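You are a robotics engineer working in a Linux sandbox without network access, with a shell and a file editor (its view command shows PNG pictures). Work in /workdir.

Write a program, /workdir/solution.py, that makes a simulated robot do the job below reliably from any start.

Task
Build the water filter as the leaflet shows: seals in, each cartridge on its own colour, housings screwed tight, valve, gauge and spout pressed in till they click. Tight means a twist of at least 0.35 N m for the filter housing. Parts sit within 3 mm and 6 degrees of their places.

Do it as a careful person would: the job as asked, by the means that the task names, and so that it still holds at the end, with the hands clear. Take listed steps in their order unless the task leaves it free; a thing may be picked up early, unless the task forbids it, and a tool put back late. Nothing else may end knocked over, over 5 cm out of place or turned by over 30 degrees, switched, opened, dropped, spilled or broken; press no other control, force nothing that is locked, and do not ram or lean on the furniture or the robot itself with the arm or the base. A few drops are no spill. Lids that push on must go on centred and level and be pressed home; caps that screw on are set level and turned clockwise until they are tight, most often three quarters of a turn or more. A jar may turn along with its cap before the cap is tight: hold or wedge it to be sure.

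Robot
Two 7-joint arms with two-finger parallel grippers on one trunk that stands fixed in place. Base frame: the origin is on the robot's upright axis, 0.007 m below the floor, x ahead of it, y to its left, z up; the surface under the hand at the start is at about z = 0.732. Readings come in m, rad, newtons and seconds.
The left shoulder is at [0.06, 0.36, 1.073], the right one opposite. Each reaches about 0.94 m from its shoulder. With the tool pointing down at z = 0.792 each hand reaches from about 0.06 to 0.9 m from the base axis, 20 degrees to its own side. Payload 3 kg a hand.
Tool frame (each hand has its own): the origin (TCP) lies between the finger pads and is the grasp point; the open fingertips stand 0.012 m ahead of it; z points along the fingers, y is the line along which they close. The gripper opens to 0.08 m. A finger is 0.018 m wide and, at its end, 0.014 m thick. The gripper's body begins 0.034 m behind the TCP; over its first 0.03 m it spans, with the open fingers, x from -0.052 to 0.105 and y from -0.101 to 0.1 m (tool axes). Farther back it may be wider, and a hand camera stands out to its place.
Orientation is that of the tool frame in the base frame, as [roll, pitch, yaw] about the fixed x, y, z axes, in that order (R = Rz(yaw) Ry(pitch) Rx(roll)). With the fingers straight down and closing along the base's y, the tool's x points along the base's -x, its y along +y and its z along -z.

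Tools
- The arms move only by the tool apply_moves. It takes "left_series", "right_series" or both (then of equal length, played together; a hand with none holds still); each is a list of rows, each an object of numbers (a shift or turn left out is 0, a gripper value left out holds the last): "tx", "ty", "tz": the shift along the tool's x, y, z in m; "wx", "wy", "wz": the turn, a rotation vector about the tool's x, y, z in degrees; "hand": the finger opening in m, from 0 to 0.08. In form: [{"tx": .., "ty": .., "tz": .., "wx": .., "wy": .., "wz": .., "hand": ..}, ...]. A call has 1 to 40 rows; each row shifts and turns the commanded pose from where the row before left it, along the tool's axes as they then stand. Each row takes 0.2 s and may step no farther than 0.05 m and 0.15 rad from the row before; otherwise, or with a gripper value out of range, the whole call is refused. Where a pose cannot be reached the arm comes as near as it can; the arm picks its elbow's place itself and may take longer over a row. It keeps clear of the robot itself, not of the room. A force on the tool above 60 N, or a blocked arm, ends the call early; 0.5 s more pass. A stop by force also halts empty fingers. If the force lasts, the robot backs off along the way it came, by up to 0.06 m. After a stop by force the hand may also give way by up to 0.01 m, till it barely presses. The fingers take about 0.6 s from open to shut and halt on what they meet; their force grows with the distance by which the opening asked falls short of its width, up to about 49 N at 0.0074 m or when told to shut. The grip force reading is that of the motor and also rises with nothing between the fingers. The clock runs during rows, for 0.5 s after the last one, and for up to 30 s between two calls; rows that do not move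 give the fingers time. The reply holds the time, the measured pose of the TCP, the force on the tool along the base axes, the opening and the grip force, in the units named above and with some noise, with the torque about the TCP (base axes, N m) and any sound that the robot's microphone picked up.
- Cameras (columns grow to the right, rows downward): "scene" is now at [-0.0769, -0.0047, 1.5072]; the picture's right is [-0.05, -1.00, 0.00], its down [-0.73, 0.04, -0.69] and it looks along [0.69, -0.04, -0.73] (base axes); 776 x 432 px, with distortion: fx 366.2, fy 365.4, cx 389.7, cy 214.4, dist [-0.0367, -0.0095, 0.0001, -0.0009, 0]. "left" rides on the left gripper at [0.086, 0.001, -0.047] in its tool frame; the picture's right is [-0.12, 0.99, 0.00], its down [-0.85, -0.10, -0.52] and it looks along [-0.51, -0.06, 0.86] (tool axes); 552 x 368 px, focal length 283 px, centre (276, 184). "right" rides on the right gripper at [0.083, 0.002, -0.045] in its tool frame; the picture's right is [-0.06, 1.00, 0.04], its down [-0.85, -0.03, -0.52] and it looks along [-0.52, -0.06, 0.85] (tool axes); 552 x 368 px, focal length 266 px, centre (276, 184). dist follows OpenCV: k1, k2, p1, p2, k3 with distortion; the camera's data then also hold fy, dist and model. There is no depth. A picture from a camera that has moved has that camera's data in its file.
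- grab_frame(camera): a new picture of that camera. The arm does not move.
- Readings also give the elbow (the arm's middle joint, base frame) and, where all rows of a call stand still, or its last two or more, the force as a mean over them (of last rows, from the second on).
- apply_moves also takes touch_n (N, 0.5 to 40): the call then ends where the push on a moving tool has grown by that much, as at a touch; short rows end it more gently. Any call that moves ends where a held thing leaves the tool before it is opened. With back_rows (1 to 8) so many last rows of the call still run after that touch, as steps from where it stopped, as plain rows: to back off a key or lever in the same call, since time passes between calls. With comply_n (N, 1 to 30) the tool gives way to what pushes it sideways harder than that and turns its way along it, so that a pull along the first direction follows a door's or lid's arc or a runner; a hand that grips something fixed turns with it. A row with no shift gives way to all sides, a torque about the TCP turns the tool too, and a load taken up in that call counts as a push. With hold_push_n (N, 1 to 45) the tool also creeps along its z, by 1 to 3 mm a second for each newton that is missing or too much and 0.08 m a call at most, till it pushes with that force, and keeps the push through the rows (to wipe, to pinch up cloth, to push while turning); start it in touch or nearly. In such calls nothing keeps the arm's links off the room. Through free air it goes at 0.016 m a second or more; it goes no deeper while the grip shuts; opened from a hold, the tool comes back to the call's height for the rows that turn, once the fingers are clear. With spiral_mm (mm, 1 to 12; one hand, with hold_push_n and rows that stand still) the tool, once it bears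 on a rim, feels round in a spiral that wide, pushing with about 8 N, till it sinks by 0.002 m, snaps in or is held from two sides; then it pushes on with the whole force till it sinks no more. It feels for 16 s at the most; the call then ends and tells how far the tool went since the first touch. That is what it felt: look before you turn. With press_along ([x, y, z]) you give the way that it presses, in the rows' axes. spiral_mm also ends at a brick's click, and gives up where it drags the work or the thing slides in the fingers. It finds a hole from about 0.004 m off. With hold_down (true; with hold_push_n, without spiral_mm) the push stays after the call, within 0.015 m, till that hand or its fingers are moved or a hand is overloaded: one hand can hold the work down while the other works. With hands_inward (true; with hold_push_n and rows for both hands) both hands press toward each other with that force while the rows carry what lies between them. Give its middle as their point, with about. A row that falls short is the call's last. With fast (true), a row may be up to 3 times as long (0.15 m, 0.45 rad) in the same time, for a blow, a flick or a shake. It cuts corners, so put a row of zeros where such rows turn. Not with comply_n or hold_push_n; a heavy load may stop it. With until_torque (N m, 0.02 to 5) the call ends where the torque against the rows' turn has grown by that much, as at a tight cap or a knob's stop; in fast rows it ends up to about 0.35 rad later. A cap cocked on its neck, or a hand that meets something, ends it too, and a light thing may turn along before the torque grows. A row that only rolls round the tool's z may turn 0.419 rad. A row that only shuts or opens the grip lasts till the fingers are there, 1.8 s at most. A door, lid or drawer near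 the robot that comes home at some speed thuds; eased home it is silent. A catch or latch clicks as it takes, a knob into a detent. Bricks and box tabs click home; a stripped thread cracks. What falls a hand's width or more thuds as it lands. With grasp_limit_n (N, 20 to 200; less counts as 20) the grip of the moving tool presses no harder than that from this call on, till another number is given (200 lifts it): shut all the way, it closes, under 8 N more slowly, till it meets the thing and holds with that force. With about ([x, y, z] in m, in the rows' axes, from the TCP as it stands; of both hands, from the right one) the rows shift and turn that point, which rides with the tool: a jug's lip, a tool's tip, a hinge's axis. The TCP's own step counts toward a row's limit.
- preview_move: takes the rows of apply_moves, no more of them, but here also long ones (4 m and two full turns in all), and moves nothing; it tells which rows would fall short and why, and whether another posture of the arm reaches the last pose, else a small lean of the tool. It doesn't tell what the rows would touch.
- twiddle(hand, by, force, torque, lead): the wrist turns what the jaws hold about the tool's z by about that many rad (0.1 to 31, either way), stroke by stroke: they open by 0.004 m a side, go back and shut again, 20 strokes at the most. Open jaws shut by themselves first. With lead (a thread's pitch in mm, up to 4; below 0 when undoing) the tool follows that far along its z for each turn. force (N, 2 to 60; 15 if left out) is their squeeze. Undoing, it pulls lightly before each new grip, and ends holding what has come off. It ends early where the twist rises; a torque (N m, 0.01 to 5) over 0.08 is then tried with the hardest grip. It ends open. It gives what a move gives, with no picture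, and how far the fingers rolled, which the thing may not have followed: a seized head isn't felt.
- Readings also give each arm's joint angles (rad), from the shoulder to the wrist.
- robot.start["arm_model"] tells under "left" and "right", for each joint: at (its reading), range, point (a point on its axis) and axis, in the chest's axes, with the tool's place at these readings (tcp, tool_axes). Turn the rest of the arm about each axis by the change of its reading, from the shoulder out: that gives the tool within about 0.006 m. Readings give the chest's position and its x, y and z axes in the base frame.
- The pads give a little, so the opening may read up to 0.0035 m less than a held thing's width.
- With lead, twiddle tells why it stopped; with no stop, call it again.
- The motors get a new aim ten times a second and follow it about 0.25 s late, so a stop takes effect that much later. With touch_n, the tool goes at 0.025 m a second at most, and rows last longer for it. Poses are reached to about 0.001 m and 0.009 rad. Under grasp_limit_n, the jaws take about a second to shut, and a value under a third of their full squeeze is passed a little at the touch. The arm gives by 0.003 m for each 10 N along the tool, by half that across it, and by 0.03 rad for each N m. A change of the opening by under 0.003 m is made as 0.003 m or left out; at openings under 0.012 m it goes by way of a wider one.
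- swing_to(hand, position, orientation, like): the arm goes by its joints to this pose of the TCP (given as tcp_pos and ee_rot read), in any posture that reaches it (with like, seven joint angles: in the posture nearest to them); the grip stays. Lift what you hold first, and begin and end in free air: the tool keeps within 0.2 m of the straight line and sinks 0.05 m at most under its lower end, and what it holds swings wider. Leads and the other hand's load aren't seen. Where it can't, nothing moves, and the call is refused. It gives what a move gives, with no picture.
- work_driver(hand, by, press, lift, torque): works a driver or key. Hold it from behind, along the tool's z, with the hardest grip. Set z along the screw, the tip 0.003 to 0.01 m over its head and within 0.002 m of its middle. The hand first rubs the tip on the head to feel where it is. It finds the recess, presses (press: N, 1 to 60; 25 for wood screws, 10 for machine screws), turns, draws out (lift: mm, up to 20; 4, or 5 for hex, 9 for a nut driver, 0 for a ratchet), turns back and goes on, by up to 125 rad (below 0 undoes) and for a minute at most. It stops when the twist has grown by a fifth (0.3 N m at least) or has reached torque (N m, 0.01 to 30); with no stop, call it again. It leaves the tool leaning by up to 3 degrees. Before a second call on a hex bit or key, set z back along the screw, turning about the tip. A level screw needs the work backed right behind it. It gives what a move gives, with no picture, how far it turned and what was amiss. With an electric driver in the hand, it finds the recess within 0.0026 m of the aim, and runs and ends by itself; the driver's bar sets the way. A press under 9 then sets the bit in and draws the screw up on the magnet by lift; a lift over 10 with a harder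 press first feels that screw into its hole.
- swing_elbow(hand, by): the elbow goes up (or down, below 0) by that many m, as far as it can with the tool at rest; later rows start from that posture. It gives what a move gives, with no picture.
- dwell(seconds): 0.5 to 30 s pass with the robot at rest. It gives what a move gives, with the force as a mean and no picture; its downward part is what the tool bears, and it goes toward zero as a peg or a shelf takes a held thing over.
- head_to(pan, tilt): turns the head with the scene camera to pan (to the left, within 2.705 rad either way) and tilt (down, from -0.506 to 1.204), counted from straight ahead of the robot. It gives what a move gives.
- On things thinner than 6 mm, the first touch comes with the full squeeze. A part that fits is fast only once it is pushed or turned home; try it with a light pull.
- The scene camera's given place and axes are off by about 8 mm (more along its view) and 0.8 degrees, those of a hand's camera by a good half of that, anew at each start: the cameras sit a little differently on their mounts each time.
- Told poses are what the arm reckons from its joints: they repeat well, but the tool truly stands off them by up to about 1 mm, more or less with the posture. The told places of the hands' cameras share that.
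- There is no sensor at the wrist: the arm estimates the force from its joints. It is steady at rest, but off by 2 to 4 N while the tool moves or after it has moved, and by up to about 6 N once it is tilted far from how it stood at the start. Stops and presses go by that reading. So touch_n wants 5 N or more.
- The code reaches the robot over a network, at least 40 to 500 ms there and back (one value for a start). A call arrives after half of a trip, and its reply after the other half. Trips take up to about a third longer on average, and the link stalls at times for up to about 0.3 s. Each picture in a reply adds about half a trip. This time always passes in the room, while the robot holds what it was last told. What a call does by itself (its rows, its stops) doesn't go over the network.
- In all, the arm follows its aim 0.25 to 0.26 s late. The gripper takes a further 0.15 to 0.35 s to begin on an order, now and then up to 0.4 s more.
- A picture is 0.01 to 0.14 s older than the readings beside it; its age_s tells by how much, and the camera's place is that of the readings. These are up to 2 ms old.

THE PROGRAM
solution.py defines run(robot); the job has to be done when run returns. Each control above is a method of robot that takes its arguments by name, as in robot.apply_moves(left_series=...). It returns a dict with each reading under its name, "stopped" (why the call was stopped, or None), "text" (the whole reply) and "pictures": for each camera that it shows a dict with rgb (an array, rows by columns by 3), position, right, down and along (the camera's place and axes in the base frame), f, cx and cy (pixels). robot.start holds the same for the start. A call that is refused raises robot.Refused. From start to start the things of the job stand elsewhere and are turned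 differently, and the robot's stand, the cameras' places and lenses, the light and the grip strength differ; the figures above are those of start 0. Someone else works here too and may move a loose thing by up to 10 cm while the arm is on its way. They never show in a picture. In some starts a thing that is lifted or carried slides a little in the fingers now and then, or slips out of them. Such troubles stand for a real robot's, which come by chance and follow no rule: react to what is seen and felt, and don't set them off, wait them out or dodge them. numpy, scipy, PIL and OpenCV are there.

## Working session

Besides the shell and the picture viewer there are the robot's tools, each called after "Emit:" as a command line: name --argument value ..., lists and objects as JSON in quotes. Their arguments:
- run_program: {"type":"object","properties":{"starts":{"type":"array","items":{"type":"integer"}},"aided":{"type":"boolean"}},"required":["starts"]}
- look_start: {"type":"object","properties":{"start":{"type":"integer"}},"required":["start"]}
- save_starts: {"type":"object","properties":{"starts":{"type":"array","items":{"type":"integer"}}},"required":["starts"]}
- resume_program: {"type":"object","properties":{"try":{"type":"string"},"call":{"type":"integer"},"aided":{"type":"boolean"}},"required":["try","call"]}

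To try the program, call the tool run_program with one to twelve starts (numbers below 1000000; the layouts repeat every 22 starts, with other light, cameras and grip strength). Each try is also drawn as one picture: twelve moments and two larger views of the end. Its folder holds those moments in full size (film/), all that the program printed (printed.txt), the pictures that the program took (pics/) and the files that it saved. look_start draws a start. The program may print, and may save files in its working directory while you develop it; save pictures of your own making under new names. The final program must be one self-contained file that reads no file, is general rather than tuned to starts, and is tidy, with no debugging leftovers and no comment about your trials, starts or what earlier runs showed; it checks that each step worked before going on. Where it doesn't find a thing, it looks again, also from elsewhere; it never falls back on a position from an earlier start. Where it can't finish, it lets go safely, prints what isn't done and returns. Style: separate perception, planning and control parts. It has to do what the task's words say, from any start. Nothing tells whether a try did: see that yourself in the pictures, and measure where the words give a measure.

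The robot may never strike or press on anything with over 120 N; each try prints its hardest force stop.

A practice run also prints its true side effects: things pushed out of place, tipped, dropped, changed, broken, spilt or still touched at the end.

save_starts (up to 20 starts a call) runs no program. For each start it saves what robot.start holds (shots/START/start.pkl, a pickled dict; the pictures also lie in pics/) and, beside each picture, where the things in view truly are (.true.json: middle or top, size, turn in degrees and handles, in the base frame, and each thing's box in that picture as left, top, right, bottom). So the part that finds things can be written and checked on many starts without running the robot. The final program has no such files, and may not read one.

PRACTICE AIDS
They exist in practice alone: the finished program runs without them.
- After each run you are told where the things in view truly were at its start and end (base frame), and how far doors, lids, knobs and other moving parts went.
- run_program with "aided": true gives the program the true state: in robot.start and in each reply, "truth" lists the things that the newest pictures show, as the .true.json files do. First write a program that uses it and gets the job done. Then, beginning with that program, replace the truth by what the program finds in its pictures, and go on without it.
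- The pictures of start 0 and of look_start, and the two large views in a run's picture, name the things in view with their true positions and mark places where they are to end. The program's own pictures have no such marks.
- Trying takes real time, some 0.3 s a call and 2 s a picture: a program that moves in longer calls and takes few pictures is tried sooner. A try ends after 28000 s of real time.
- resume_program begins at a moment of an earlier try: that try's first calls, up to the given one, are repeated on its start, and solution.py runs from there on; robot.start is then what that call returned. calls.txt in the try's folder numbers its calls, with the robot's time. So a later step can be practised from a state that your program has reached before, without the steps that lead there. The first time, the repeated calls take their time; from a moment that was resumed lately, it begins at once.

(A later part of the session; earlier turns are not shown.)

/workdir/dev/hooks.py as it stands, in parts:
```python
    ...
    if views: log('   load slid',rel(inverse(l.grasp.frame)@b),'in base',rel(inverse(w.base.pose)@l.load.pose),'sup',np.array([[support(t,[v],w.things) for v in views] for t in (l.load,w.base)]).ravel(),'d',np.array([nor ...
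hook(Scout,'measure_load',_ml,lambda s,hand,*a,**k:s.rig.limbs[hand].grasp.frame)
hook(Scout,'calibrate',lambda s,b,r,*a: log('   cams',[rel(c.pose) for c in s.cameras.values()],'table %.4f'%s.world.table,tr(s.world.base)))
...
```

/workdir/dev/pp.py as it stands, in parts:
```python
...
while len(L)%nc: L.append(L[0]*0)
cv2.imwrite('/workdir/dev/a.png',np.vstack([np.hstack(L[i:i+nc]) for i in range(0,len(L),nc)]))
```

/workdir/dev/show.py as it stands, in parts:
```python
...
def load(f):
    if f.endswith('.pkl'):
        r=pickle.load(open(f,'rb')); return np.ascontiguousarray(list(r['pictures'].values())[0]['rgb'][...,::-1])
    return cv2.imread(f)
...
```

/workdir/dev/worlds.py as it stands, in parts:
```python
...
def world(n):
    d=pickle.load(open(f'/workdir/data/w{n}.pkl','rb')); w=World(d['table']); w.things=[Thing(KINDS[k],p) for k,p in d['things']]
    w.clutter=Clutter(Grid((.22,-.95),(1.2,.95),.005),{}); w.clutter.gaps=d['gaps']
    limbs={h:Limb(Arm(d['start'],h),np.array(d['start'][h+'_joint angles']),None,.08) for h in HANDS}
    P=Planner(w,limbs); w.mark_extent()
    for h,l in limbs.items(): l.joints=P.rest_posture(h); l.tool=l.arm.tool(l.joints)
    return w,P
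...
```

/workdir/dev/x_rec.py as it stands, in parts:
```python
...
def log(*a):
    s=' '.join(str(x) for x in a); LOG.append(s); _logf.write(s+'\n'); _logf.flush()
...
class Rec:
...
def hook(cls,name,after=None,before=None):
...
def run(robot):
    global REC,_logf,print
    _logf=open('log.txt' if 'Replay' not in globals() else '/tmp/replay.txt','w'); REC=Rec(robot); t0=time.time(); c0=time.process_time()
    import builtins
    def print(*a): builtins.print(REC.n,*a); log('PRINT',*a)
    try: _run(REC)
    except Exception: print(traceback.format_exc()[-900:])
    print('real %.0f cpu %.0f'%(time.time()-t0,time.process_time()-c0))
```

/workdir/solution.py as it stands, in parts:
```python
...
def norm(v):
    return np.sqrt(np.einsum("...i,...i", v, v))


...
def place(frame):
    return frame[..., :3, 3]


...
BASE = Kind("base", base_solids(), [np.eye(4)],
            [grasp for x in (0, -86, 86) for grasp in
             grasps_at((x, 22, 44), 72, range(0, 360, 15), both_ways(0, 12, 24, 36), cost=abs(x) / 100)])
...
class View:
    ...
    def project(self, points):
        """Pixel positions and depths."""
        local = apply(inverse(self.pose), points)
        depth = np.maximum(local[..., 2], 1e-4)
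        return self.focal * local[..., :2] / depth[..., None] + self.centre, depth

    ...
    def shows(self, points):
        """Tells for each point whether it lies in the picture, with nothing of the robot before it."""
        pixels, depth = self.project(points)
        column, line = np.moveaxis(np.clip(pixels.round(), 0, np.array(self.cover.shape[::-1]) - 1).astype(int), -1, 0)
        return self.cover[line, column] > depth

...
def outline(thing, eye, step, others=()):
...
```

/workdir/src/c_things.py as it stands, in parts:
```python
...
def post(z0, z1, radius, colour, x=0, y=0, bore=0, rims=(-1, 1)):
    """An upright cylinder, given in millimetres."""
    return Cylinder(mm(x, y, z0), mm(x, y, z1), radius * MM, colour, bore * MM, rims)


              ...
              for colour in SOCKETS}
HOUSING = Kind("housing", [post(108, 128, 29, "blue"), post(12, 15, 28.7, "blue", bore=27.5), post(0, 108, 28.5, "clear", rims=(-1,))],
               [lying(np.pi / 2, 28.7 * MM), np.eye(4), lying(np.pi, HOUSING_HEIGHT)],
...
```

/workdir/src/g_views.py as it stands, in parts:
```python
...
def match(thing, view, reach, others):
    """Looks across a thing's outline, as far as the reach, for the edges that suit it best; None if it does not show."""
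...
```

```bash
cd /workdir && cat > dev/lg.py <<'EOF'
"""lg.py RUN from to [width] [regex]: compact log between call numbers"""
import sys,glob,re
a,b=int(sys.argv[2]),int(sys.argv[3]); W=int(sys.argv[4]) if len(sys.argv)>4 else 170; rx=sys.argv[5] if len(sys.argv)>5 else '.'; n=0
for l in open(glob.glob(f'/workdir/runs/{sys.argv[1]}*/log.txt')[0] if sys.argv[1]!='r' else '/tmp/replay.txt'):
    m=re.match(r'(\d+) ',l)
    if m: n=int(m[1])
    if a<=n<=b and re.search(rx,l):
        l=re.sub(r'(?<=[pFr ])\[([-\d. e+]*)\]',lambda m:'['+' '.join('%.1f'%float(x) if abs(float(x))>=1 else ('%.2f'%float(x)).replace('0.','.') for x in m[1].split())+']',l)
        l=re.sub(r' +',' ',l).replace("{'touch_n': ",'{').replace(' t%s'%'',' t').strip()
        l=re.sub(r' t\d+ ',' ',l)
        print(((str(n)+' ') if not m else '')+l[:W])
EOF
python dev/lg.py 022 42 80; python dev/lg.py 022 205 256
```

```text
42 pic left
42 cams ['[ 2.1 -1.77 -0.99] r[.19 -.18 .07]', '[ 1.37 3.49 -7. ] r[-.13 -.30 .30]'] table 0.7166 TRUE-est [.34 .10 -1.8] yaw -17.0 tilt 0
42 ===== seal at the black spigot
42 pick ['left tilt 0 w6 cost 0.1', None]
43 l grip 16 p[490.9 190.8 910.9] F[.80 1.8 1.4] T[-0.25 0.15 0. ] w16.1
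44 l swing p[697.5 35.9 802.5] F[1.8 1.2 2.7] T[-0.25 0.14 0.18] w16.1 q[ 0.38 0.86 0.11 1.48 -0.12 0.81 0.96]
45 pic left
45 refresh seal moved [-.81 -.46 -.43] 0.0deg sup 0.63 like 0.92 TRUE-est [.19 .34 .40] yaw -166.0 tilt 0
46 l rows2 {7.0} p[696.8 35.8 742.4] F[3.4 .60 2.0] T[-0.16 0.37 0.08] w16.1
47 l grip 0 p[696.8 35.8 742.4] F[3.5 .60 1.9] T[-0.16 0.36 0.06] w5.5
48 l rows5 p[697.1 35.8 812.1] F[.90 .60 .80] T[-0.04 0.16 0.07] w5.5
49 l swing p[508.6 200.9 830.1] F[2.8 3.8 1.9] T[-0.4 0.21 0.15] w5.3 q[ 0.17 0.26 0.15 2.48 -0.11 0.41 -0.41]
50 r swing p[475.4 51.2 820.0] F[-1.8 -1.3 3.5] T[-0.18 -0.22 -0.2 ] w80.0 q[ 0.29 0.63 0.25 2.23 2.08 1.12 -0.34]
51 pic right
52 pic left
52 load slid [.24 1.6 -1.2] r[-.64 -.90 .02] in base [.41 24.4 100.6] r[.34 -.93 -30.1] sup [.59 .47 .67 .59] d [.20 .11] TRUE-est [-.26 -.35 -.47] yaw 121.0 tilt 0 | base [
53 l rows3 {12} p[507.6 199.0 776.5] F[2.6 1.9 2.4] T[-0.14 0.24 0.09] w5.3
54 pic right
55 pic left
55 load slid [-.97 -1.5 -1.1] r[-2.2 -3.4 -.35] in base [.39 20.8 47.9] r[1.5 -3.7 -29.8] sup [.45 .54 .63 .46] d [.23 .11] TRUE-est [-1.2 2.1 -.54] yaw 121.0 tilt 1 | base 
56 l rows2 {12} p[508.2 200.5 775.6] F[.80 1.8 1.8] T[-0.26 0.01 0.07] w5.3
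57 pic right
58 pic left
58 load slid [.09 .01 -.06] r[-.39 .78 -.02] in base [-.31 22.7 48.1] r[1.2 .64 -29.9] sup [.43 .53 .62 .45] d [.23 .11] TRUE-est [-.27 1.0 -.52] yaw 121.0 tilt 5 | base [.0
59 l rows6 {7.0} p[508.8 200.2 770.9] F[.50 3.5 .60] T[-0.39 0.11 0.25] w5.3 ["stopped in row 6 (left hand): F changed by as much as was asked; the commanded pose now lie
60 l grip 14 p[509.5 201.2 771.2] F[3.1 5.9 1.3] T[-0.3 0.08 -0.03] w14.0
61 l rows2 p[515.0 200.0 830.7] F[2.3 -.40 1.9] T[0.07 0.09 0. ] w14.5
61 stroke 1.57 of 1.57 left tilt 0 w15 cost 0.0
62 l grip 23 p[514.8 199.8 831.0] F[1.9 -.70 2.2] T[0.07 0.09 0.1 ] w23.5
63 l swing p[490.2 182.4 838.4] F[2.3 1.8 2.1] T[-0.12 0.25 -0.03] w23.5 q[ 0.19 0.22 0.19 2.52 -0.09 0.41 -0.36]
64 pic left
64 refresh base moved [-2.1 -.07 .22] 0.4deg sup 0.65 like 0.80 TRUE-est [.15 .00 -2.0] yaw -17.0 tilt 0
65 l rows2 p[488.4 181.6 778.4] F[.60 1.7 2.1] T[-0.26 0.09 0.07] w23.5
66 l rows8 {33.0} p[488.8 181.4 759.9] F[-1.9 1.6 11.7] T[-0.12 0.12 0.12] w23.2
67 l rows13 p[488.3 182.1 779.3] F[2.0 2.1 1.1] T[-0.24 0.18 0.07] w23.5
68 l rows8 {33.0} p[487.9 182.2 759.8] F[.10 2.8 12.7] T[0.03 0.47 0.13] w23.7
69 l rows2 p[488.3 182.8 839.1] F[2.6 .00 1.4] T[0.06 0.25 0.04] w23.5
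70 pic left
71 l swing p[527.0 169.8 894.9] F[.60 3.7 1.9] T[-0.28 0.02 0.13] w23.5 q[ 0.45 0.16 -0.08 2.37 0.16 0.62 -0.11]
72 l swing p[519.8 178.0 839.0] F[.80 1.4 1.7] T[-0.04 0.06 0.02] w23.5 q[ 0.38 0.36 -0.04 2.22 0.22 0.84 -1.29]
73 pic left
73 refresh base moved [.10 -.17 .33] 0.1deg sup 0.67 like 0.73 TRUE-est [.05 .17 -2.4] yaw -17.0 tilt 0
73 refresh seal moved [.43 -.08 -1.7] 0.3deg sup 0.71 like 0.87 [.31 22.2 25.9] r[.03 .20 -29.9] TRUE-est [-.69 .02 .90] yaw 120.0 tilt 0
73 ===== seal at the white spigot
73 pick ['right tilt 0 w6 cost 0.4', None]
74 r grip 16 p[475.4 51.3 820.0] F[-3.0 -.80 2.3] T[-0.1 -0.5 -0.62] w16.1
75 l swing p[299.8 500.2 1156.8] F[2.0 3.4 1.4] T[-0.38 0.14 0.03] w23.5 q[-0.05 -0.99 -0.33 2.61 -0.28 1.5 -1.42]
76 r swing p[551.8 114.9 870.2] F[-2.3 .30 .70] T[ 0.23 -0.26 -0.24] w16.1 q[0.4 0.75 0.21 1.62 0.95 1.07 0.62]
77 r swing p[693.8 88.8 802.1] F[1.9 .20 .00] T[0.04 0.15 0.2 ] w16.1 q[ 0.53 1.11 0.15 1.03 -0.15 1.01 1.55]
78 pic right
78 refresh seal moved [-.18 -.23 -.33] 0.0deg sup 0.69 like 0.92 TRUE-est [.12 -.36 .35] yaw -22.0 tilt 0
79 r rows2 {7.0} p[694.3 88.6 742.6] F[.80 .70 2.4] T[0.1 0.15 0.29] w16.1
80 r grip 0 p[694.5 88.6 742.7] F[.70 .00 1.6] T[0.14 0.18 0.28] w6.0
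205 l grip 0 p[385.6 -269.5 746.6] F[1.1 3.3 2.3] T[-0.36 0.21 0.13] w55.2
206 l rows5 p[385.2 -269.0 816.3] F[1.3 -.10 2.1] T[-0.03 0.29 0.04] w55.2
207 l swing p[516.9 127.8 1027.8] F[3.7 .90 .40] T[ 0.15 0.21 -0.14] w55.0 q[ 0.04 0.24 0.28 1.88 0.36 1.55 -2.22]
208 l swing p[487.5 183.8 985.5] F[1.1 3.2 2.6] T[ 0.43 -0.37 -0.13] w55.0 q[-0.19 0.45 0.25 1.95 0.76 1.85 -2.55]
209 r swing p[523.4 -282.5 1085.6] F[2.0 -2.1 -.40] T[0.4 0.05 0.09] w47.1 q[ 0.06 -0.23 0.01 2.29 0.3 1.13 -1.18]
210 r swing p[538.5 36.7 884.5] F[-2.7 -1.1 1.5] T[ 0.21 -0.45 -0.16] w47.1 q[ 0.35 0.49 0.23 1.96 0.77 0.8 -2.01]
211 pic right
212 pic left
212 load slid [-.48 -.83 .18] r[.02 -.20 1.1] in base [.44 16.7 149.8] r[.77 -1.4 -120.8] sup [.46 .45 .59 .00] d [.26 .08] TRUE-est [-.57 .06 3.9] yaw -57.0 tilt 1 | base [-
213 l rows4 {12} p[490.0 186.8 881.4] F[.60 2.2 1.2] T[ 0.3 -0.34 -0.01] w55.0
214 pic right
215 pic left
215 load slid [-.29 .59 -1.3] r[-.09 -.54 -.55] in base [.34 22.7 46.5] r[-.85 .18 -120.1] sup [.59 .31 .60 .07] d [.29 .08] TRUE-est [-.86 -.82 3.5] yaw -57.0 tilt 1 | base 
216 l rows7 {7.0} p[489.1 185.0 873.7] F[3.1 -1.3 2.0] T[ 0.25 -0.19 -0.33] w55.0 ["stopped in row 7 (left hand): F changed by as much as was asked; the commanded pose no
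217 l grip 66 p[490.3 187.0 873.5] F[1.7 2.8 2.0] T[ 0.2 -0.23 -0.2 ] w66.0
218 l rows2 p[533.9 229.7 885.7] F[2.4 1.9 1.4] T[ 0.31 -0.08 -0.21] w66.0
218 stroke -4.30 of -4.30 right tilt 0 w58 cost 0.2
219 r grip 66 p[538.6 36.0 884.9] F[-3.7 -.80 1.1] T[ 0.32 -0.42 -0.18] w66.2
220 l swing p[299.9 500.2 1157.0] F[.30 2.4 2.6] T[-0.18 0.01 0.01] w66.0 q[-0.26 -0.94 -0.19 2.61 -0.15 1.46 -1.56]
221 r swing p[516.4 123.3 977.7] F[-.50 -.30 .90] T[ 0.19 -0.23 -0.05] w66.2 q[ 0.42 0.44 0.37 1.77 0.21 0.9 -2.4 ]
222 r swing p[487.1 185.6 934.8] F[2.1 -.50 .90] T[ 0.24 -0.02 0.23] w66.2 q[ 0.53 0.64 0.46 1.58 -0.32 1. -2.81]
223 pic right
223 refresh base moved [.32 -1.5 -.35] 1.1deg sup 0.69 like 0.93 TRUE-est [-.45 -.58 -1.6] yaw -17.0 tilt 0
224 r rows2 {7.0} p[487.7 184.2 874.2] F[1.0 -.40 .30] T[ 0.07 -0.02 0.12] w66.2
225 r grip 0 p[487.8 184.1 874.2] F[1.3 -.40 .40] T[ 0.07 -0.02 0.1 ] w56.1
226 r rows1 p[487.8 184.1 874.2] F[-.20 -2.3 5.9] T[0. 0.03 0.11] w56.1
227 r rows11 {'until_torque': 0.3} p[486.3 183.9 872.1] F[-3.5 -.10 3.3] T[-0.07 -0.46 0.16] w56.1
227 PRINT rolled 4.297209595413224 4.297209595413224
228 r grip 66 p[487.3 183.9 871.3] F[.10 1.4 1.8] T[-0.13 -0.11 0.15] w66.0
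229 r rows11 p[487.5 183.7 871.6] F[2.0 -1.8 -.10] T[0.33 0.04 0.13] w66.0
230 r rows1 p[487.4 183.9 872.9] F[1.4 -.60 -.40] T[ 0.23 -0.06 0.1 ] w66.0
231 r grip 0 p[487.4 184.0 873.0] F[1.3 -1.1 1.6] T[ 0.22 -0.06 0.16] w57.0
232 r rows1 p[487.5 184.0 873.0] F[.40 -2.5 5.2] T[ 0.19 -0.02 0.16] w57.0
233 r rows11 {'until_torque': 0.3} p[486.7 183.9 870.9] F[-.60 -1.6 2.0] T[ 0.17 -0.2 0.21] w57.0
233 PRINT rolled 4.298234736581072 8.595444331994296
234 r grip 66 p[486.7 183.9 870.9] F[3.2 -.10 -.70] T[0.1 0.08 0.18] w66.0
235 r rows11 p[488.2 184.0 869.7] F[1.5 1.2 -.70] T[0.07 0.13 0.02] w66.0
236 r rows1 p[487.7 184.5 870.6] F[1.5 .20 .10] T[0.13 0.19 0.07] w66.0
237 r grip 0 p[487.8 184.4 870.7] F[1.1 .00 3.2] T[ 0.12 0.14 -0.01] w55.7
238 r rows1 p[487.8 184.4 870.6] F[.20 -1.4 6.9] T[ 0.07 0.12 -0.04] w55.7
239 r rows4 {'until_torque': 0.3} p[488.1 183.1 870.0] F[.80 -1.4 1.6] T[ 0.15 -0.04 0.25] w55.7 ['stopped in row 4 (right hand): the torque grew by the amount asked; the
239 PRINT rolled 1.3729763940318134 9.968420726026109
240 r rows1 p[488.1 183.1 870.0] F[.10 -1.1 -.20] T[ 0.17 -0.09 0.33] w55.7
241 r rows1 p[488.1 183.1 870.0] F[.20 -.30 -.60] T[ 0.1 -0.1 0.33] w55.7
242 r rows1 p[488.1 183.1 870.0] F[.80 -1.5 -.90] T[ 0.14 -0.02 0.25] w55.7
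243 r rows1 p[488.1 183.0 869.9] F[.70 -2.2 -1.4] T[0.22 0. 0.2 ] w55.7
244 r rows1 p[488.0 183.0 869.9] F[1.4 -2.6 -.80] T[0.28 0.11 0.3 ] w55.7
245 r rows1 p[488.0 183.0 869.9] F[.30 -2.0 .20] T[0.24 0.02 0.25] w55.7
246 r rows1 p[488.0 183.0 869.9] F[.20 -2.5 -.40] T[ 0.26 -0.09 0.24] w55.7
247 r rows1 p[488.0 183.0 869.9] F[.90 -1.9 -.60] T[ 0.32 -0.03 0.15] w55.7
248 r rows1 p[488.0 183.0 869.9] F[1.2 -1.5 .60] T[0.25 0.05 0.08] w55.7
249 r rows1 p[488.0 183.0 869.9] F[1.0 -1.9 .60] T[0.24 0.11 0.05] w55.7
250 r rows1 p[488.0 182.9 869.9] F[1.2 -1.3 1.5] T[0.23 0.15 0.11] w55.7
251 r rows1 p[488.0 182.9 869.9] F[1.0 -.60 .80] T[0.17 0.1 0.18] w55.7
252 r grip 66 p[488.0 182.9 869.8] F[.60 -1.2 .80] T[0.24 0.04 0.16] w65.8
253 r rows2 p[488.4 183.4 929.4] F[.50 .60 -1.0] T[ 0.01 -0.14 0.15] w65.8
254 pic right
255 r swing p[510.6 172.4 967.0] F[-.90 -.40 -.20] T[ 0.15 -0.01 0.08] w65.8 q[0.68 0.54 0.17 1.6 0.14 0.96 1.51]
256 pic right
256 refresh base moved [.33 .30 -.41] 0.3deg sup 0.73 like 0.80 TRUE-est [-.79 -.89 -1.2] yaw -17.0 tilt 0
256 refresh housing moved [-.31 -.10 -3.5] 1.1deg sup 0.52 like 0.91 [.80 21.1 28.9] r[.59 -.97 -120.0] TRUE-est [-.20 -.64 7.9] yaw 78.0 tilt 0
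256 PRINT housing over the black cartridge: the housing over the black cartridge does not sit properly
```

```bash
cd /workdir && python dev/lg.py 022 80 204 150 'load|stopped|=====|spiral|hold_push|pick|refresh (seal|.*cart)' | cut -c1-150 | sed 's/TRUE-est/TE/; s/\["stopped.*/STOP/'; python dev/lg.py 022 257 298 130 'rows|PRINT|found|in_seat|refresh|grip'
```

```text
85 load slid [.10 -.09 -1.7] r[3.1 -2.9 .13] in base [-84.9 20.8 101.1] r[-.57 -4.7 74.8] sup [.47 .59 .57 .73] d [.20 .12] TE [-.97 -.72 -.49] 
88 load slid [-.26 .15 .59] r[-.26 .62 .03] in base [-86.3 22.3 47.6] r[-.15 .74 74.9] sup [.51 .60 .54 .64] d [.22 .12] TE [-.66 -1.5 -.28] yaw
89 r rows6 {7.0} p[428.4 194.7 771.7] F[.20 .00 1.2] T[0.1 0.06 0.27] w6.0 STOP
102 refresh seal moved [.10 -.05 -1.3] 0.4deg sup 0.73 like 0.92 [-85.8 22.0 27.1] r[-.22 -.16 74.9] TE [.18 -.81 .18] yaw 86.0 tilt 0
102 ===== seal at the orange spigot
102 pick ['left tilt 0 w6 cost 0.2', None]
108 refresh seal moved [-.28 -.31 -.15] 0.1deg sup 0.67 like 0.94 TE [.00 .48 .53] yaw -15.0 tilt 0
116 load slid [-2.6 -.31 .63] r[1.5 -4.7 -.28] in base [89.1 22.6 100.8] r[-2.0 -4.5 -14.7] sup [.57 .54 .62 .67] d [.27 .11] TE [-1.0 3.5 .58] 
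119 load slid [.44 -.09 -1.2] r[-1.6 -.32 -.04] in base [85.7 22.4 48.5] r[1.8 -.66 -14.7] sup [.37 .51 .59 .54] d [.28 .11] TE [-1.9 3.0 -.02] 
127 l rows8 {33.0} p[568.8 155.4 769.7] F[1.2 2.1 3.0] T[-0.17 0.03 0.1 ] w22.5 STOP
134 refresh seal moved [.10 .37 -.96] 0.2deg sup 0.72 like 0.89 [86.1 21.9 26.8] r[.24 -.05 -14.7] TE [-.31 .47 .37] yaw -99.0 tilt 0
134 ===== black cartridge
134 pick ['left tilt 10 w39 cost 0.2', None]
137 refresh black cartridge moved [.40 -1.2 1.4] 0.2deg sup 0.62 like 1.00 TE [-.75 .32 -1.2] yaw 26.0 tilt 0
145 load slid [-.28 .10 .67] r[-.08 -.34 -.01] in base [-.30 22.0 134.8] r[-.30 .06 -30.2] sup [.74 .52 .66 .75] d [.19 .17] TE [-.53 .38 -.61] 
148 load slid [-.24 .04 -.17] r[.02 .19 .00] in base [.26 21.4 55.1] r[-.15 -.05 -29.7] sup [.74 .53 .66 .72] d [.23 .17] TE [-.25 .57 -.75] yaw
149 l rows20 {7.0} p[486.7 181.5 830.9] F[1.4 2.6 2.3] T[-0.22 0.03 0.37] w39.1 STOP
154 refresh black cartridge moved [.60 -.80 .45] 0.4deg sup 0.74 like 0.98 [.67 21.8 28.5] r[.20 .32 -29.7] TE [.22 .87 -1.1] yaw 164.0 tilt 0
154 ===== white cartridge
154 pick ['right tilt 30 w39 cost 1.2', None]
159 refresh white cartridge moved [-.01 1.0 .65] 0.1deg sup 0.58 like 0.89 TE [-.22 -1.0 -.52] yaw 53.0 tilt 0
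168 load slid [-.62 -.37 1.4] r[.10 .67 .06] in base [-84.6 19.7 134.4] r[-.92 .10 120.0] sup [.39 .62 .57 .78] d [.24 .19] TE [-.32 .31 .65] ya
171 load slid [2.1 -.02 -2.3] r[-.03 -.46 -.01] in base [-86.2 21.7 58.5] r[.55 -.02 119.9] sup [.24 .64 .55 .75] d [.28 .18] TE [-.96 .97 -1.6]
172 r rows22 {7.0} p[403.8 208.5 830.7] F[2.4 -.80 -.30] T[-0.05 0.22 0.17] w38.2 STOP
177 refresh white cartridge moved [-.72 .71 2.7] 1.4deg sup 0.58 like 0.82 [-88.5 22.9 30.5] r[1.5 .60 119.9] TE [.62 -.26 -1.8] yaw -76.0 tilt 
177 ===== orange cartridge
177 pick ['left tilt 0 w39 cost 0.1', None]
183 refresh orange cartridge moved [-.85 -.23 1.9] 0.2deg sup 0.76 like 0.98 TE [.38 .13 -2.0] yaw 112.0 tilt 0
190 load slid [-1.4 .15 1.3] r[-.31 .40 .00] in base [87.3 23.6 132.9] r[.45 .51 -29.7] sup [.83 .59 .65 .72] d [.24 .16] TE [.32 .15 -.51] yaw 
193 load slid [.08 .10 .31] r[.09 -.12 -.02] in base [85.3 21.8 54.3] r[-.21 -.28 -30.2] sup [.71 .57 .65 .67] d [.28 .16] TE [-.76 .06 -.92] ya
199 refresh orange cartridge moved [-.53 -.38 1.1] 0.3deg sup 0.74 like 0.97 [85.8 21.8 29.3] r[.22 .13 -30.3] TE [-.05 -.25 -1.7] yaw 85.0 tilt
199 ===== housing over the black cartridge
199 pick ['left tilt 78 w58 cost 1.3', None]
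285 refresh base moved [-.51 -.56 .57] 0.2deg sup 0.61 like 0.75 TRUE-est [-.29 -.34 -1.8] yaw -17.0 tilt 0
285 in_seat 0.34
285 found leaflet 0.68 [910.6 166.1 851.7]
285 found block 0.60 [676.0 -190.0 724.1]
285 found rest 0.67 [715.0 101.4 722.6]
285 found housing 0.31 [818.6 -106.1 783.8]
285 found housing 0.32 [634.8 -47.3 744.7]
285 found valve 0.59 [425.9 -32.0 724.7]
285 found gauge 0.53 [741.3 -82.9 730.1]
285 found spout 0.08 [851.2 14.4 724.4]
285 found spout 0.24 [746.4 -223.7 796.1]
285 found leaflet 0.31 [937.8 645.6 848.9]
286 r grip 66 p[477.5 -217.2 1048.2] F[.20 -.60 -2.7] T[0.15 0.19 0.03] w65.8
288 refresh base moved [.04 .09 -.29] 0.3deg sup 0.70 like 0.93 TRUE-est [-.32 -.42 -1.5] yaw -17.0 tilt 0
289 r rows2 {7.0} p[486.7 183.8 867.7] F[.60 1.9 -.10] T[-0.11 -0.06 0.19] w65.8
290 r grip 0 p[486.9 183.6 867.8] F[.80 .90 .20] T[-0.12 -0.08 0.22] w56.8
291 r rows1 p[486.9 183.6 867.8] F[-.60 -1.2 6.1] T[-0.13 0.08 0.23] w56.8
292 r rows11 {'until_torque': 0.3} p[487.2 183.0 866.7] F[.60 -1.0 2.8] T[-0.61 0.07 -0.03] w56.8 ['stopped in row 8 (right hand):
292 PRINT rolled 2.5269975290780007 2.5269975290780007
293 r rows1 p[487.7 183.3 866.5] F[.40 -.30 2.9] T[0.29 1.9 0.96] w56.8
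294 r grip 66 p[487.6 183.4 866.3] F[.40 .40 1.5] T[ 0.15 0.13 -0.03] w66.7
295 r rows2 p[487.4 183.4 926.5] F[.70 -.60 .90] T[0.13 0.04 0.07] w66.7
298 refresh base moved [.17 -1.1 -.21] 1.7deg sup 0.75 like 0.81 TRUE-est [-.50 -.35 -1.3] yaw -19.0 tilt 0
298 refresh housing moved [.49 -1.4 -4.5] 1.7deg sup 0.50 like 0.91 [-.20 21.7 27.6] r[-.33 .11 -.02] TRUE-est [-.51 -1.2 8.0] yaw -70
298 PRINT housing over the black cartridge: the housing over the black cartridge does not sit properly
298 PRINT Traceback (most recent call last):
298 PRINT real 657 cpu 70
```

```bash
cd /workdir && cat >> dev/hooks.py <<'EOF'
def draw(v,things,focus,others,r=200,span=.06):
    sc=float(np.clip(r/(span*v.focal/norm(focus-place(v.pose))),1,8)); c=v.project(focus)[0]; c=np.clip(c,0,[552,368])
    M=np.array([[sc,0,r-sc*c[0]],[0,sc,r-sc*c[1]]]); im=cv2.warpAffine(np.clip(v.rgb/v.camera.grey*95,0,255).astype(np.uint8)[...,::-1].copy(),M,(2*r,2*r),flags=cv2.INTER_CUBIC)
    for t in things:
        l=outline(t,place(v.pose),span/25,others); l=l[v.shows(l.points)]
        for p in v.project(l.points)[0]@M[:,:2].T+M[:,2]:
            x,y=int(round(p[0])),int(round(p[1]))
            if 0<=x<2*r and 0<=y<2*r: im[y:y+2,x:x+2]=(0,255,0)
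    cv2.putText(im,str(REC.n),(4,18),0,.6,(0,255,255),2); return im
SHEET=[]; DRAW=[int(x) for x in os.environ.get('DRAW','').split(',') if x]
def show(views,things,focus,others):
    if REC.n in DRAW:
        SHEET.extend(draw(v,things,focus,others,span=float(os.environ.get('SPAN',.06))) for v in views[:4]); L=SHEET+[SHEET[0]*0]*(-len(SHEET)%4 if len(SHEET)>4 else 0)
        cv2.imwrite('/workdir/dev/a.png',np.vstack([np.hstack(L[i:i+4]) for i in range(0,len(L),4)]))
hook(Scout,'measure_load',lambda s,b,v,hand,*a,**k: v and show(v,[s.rig.limbs[hand].load,s.world.base],place(s.rig.limbs[hand].load.pose),s.world.things))
hook(Scout,'refresh',lambda s,b,r,t,views,**k: (t.kind is not BASE or os.environ.get('BASE')) and show(views,[t,s.world.base],t.middle,s.world.things))
EOF
cat > dev/replay.py <<'EOF'
"""replay.py RUN [upto] [own]: runs the current src (or the run's own solution) against a recording; log in /tmp/replay.txt"""
import glob,sys,pickle,cv2,numpy as np
if 'own' in sys.argv:
    exec(compile(open(glob.glob(f'/workdir/runs/{sys.argv[1]}*/solution.py')[0]).read(),'own','exec'),globals())
else:
    for f in sorted(glob.glob('/workdir/src/[a-z]_*.py'))+['/workdir/dev/x_rec.py']: exec(compile(open(f).read(),f,'exec'),globals())
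def records(run):
    out=[]
    with open(glob.glob(f'/workdir/runs/{run}*/rec.pkl')[0],'rb') as f:
        while True:
            try: out.append(pickle.load(f))
            except EOFError: return out
def decode(r):
    return dict(r,pictures={c:dict(p,rgb=cv2.imdecode(p['rgb'],1)) for c,p in r['pictures'].items()}) if isinstance(r,dict) and r.get('pictures') else r
class End(BaseException): pass
class Replay:
    replay=True
    class Refused(Exception): pass
    def __init__(s,run,upto=None): s.R=records(run)[:upto]; s.start=decode(s.R[0][2]); s.i=0
    def __getattr__(s,name):
        def f(**kw):
            s.i+=1
            if s.i>=len(s.R): raise End(f'end of record at {s.i}: {name}')
            if s.R[s.i][0]!=name: raise End(f'diverged at {s.i}: {name} vs {s.R[s.i][0]}')
            if isinstance(s.R[s.i][2],str): raise s.Refused(s.R[s.i][2])
            return decode(s.R[s.i][2])
        return f
if __name__=='__main__':
    try: run(Replay(sys.argv[1],int(sys.argv[2])+1 if len(sys.argv)>2 else None))
    except End as e: print(e)
EOF
export OMP_NUM_THREADS=1; DRAW=116,119,256,298 python dev/replay.py 022 298 2>&1 | tail -3
```

```text
Failure: the housing over the black cartridge could not be fitted

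298 real 65 cpu 67
```

View /workdir/dev/a.png

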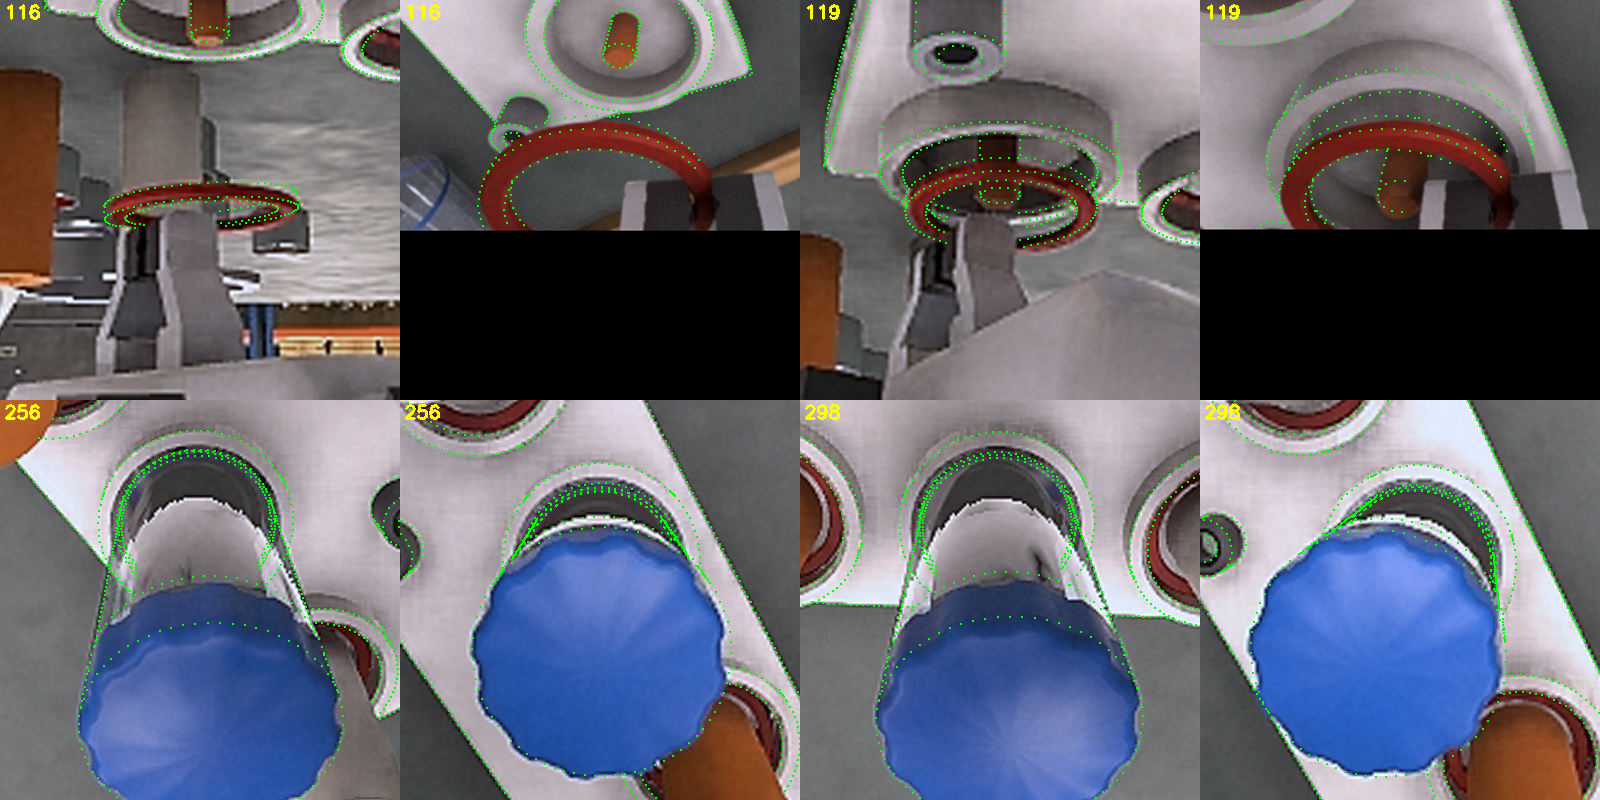

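```bash
cd /workdir && python - <<'EOF'
p='src/c_things.py'; s=open(p).read()
s=s.replace('''[post(108, 128, 29, "blue"), post(12, 15, 28.7, "blue", bore=27.5), post(0, 108, 28.5, "clear", rims=(-1,))],''','''[post(108, 126.5, 28.3, "blue"), post(126.5, 128, 26.5, "blue", rims=()),
                           post(12, 15, 28.7, "blue", bore=27.5), post(0, 108, 28.5, "clear", rims=(-1,))],''')
open(p,'w').write(s)
EOF
export OMP_NUM_THREADS=1; DRAW=204,212,215,256 SPAN=.08 python dev/replay.py 022 256 2>&1 | tail -1; python dev/lg.py r 0 300 170 'housing|load slid' | tail -11
```

```text
257 end of record at 257: apply_moves
148 load slid [-.26 .04 -.19] r[.01 .20 .00] in base [.27 21.4 55.1] r[-.14 -.04 -29.7] sup [.74 .53 .66 .72] d [.23 .17] TRUE-est [-.26 .57 -.75] yaw 164.0 tilt 0 | base [-.
168 load slid [-.62 -.37 1.4] r[.10 .68 .06] in base [-84.6 19.7 134.3] r[-.93 .09 120.0] sup [.39 .62 .57 .78] d [.24 .19] TRUE-est [-.32 .31 .65] yaw -75.0 tilt 0 | base [-
171 load slid [2.1 -.02 -2.3] r[-.03 -.46 -.01] in base [-86.2 21.7 58.5] r[.55 -.02 119.9] sup [.25 .64 .55 .75] d [.28 .18] TRUE-est [-.96 .98 -1.6] yaw -76.0 tilt 0 | base
190 load slid [-1.4 .16 1.3] r[-.30 .40 .00] in base [87.3 23.6 133.0] r[.44 .52 -29.7] sup [.83 .59 .65 .72] d [.24 .16] TRUE-est [.32 .15 -.52] yaw 86.0 tilt 0 | base [-.20
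193 load slid [.07 .09 .33] r[.09 -.11 -.02] in base [85.3 21.8 54.2] r[-.22 -.27 -30.2] sup [.71 .57 .65 .67] d [.28 .16] TRUE-est [-.76 .07 -.91] yaw 85.0 tilt 0 | base [-.
199 ===== housing over the black cartridge
203 refresh housing moved [.21 -.06 .37] 0.1deg sup 0.45 like 0.62 TRUE-est [-5.0 -1.1 -.99] yaw -77.0 tilt 90
212 load slid [-.14 -.27 -.27] r[-.08 -.57 .74] in base [.24 16.8 149.7] r[.13 -1.2 -120.7] sup [.47 .45 .59 .00] d [.26 .08] TRUE-est [-.80 .09 4.5] yaw -57.0 tilt 1 | base 
215 load slid [.55 -.07 -.36] r[.03 .03 -.02] in base [.27 22.9 45.2] r[-.55 .22 -120.1] sup [.61 .31 .60 .07] d [.29 .08] TRUE-est [-.80 -.80 5.1] yaw -57.0 tilt 1 | base [-
256 refresh housing moved [-.41 -.24 -1.1] 1.1deg sup 0.53 like 0.94 [.84 21.4 31.3] r[.89 -.52 -119.9] TRUE-est [-.19 -.54 5.8] yaw 78.0 tilt 0
256 ===== housing over the white cartridge
```

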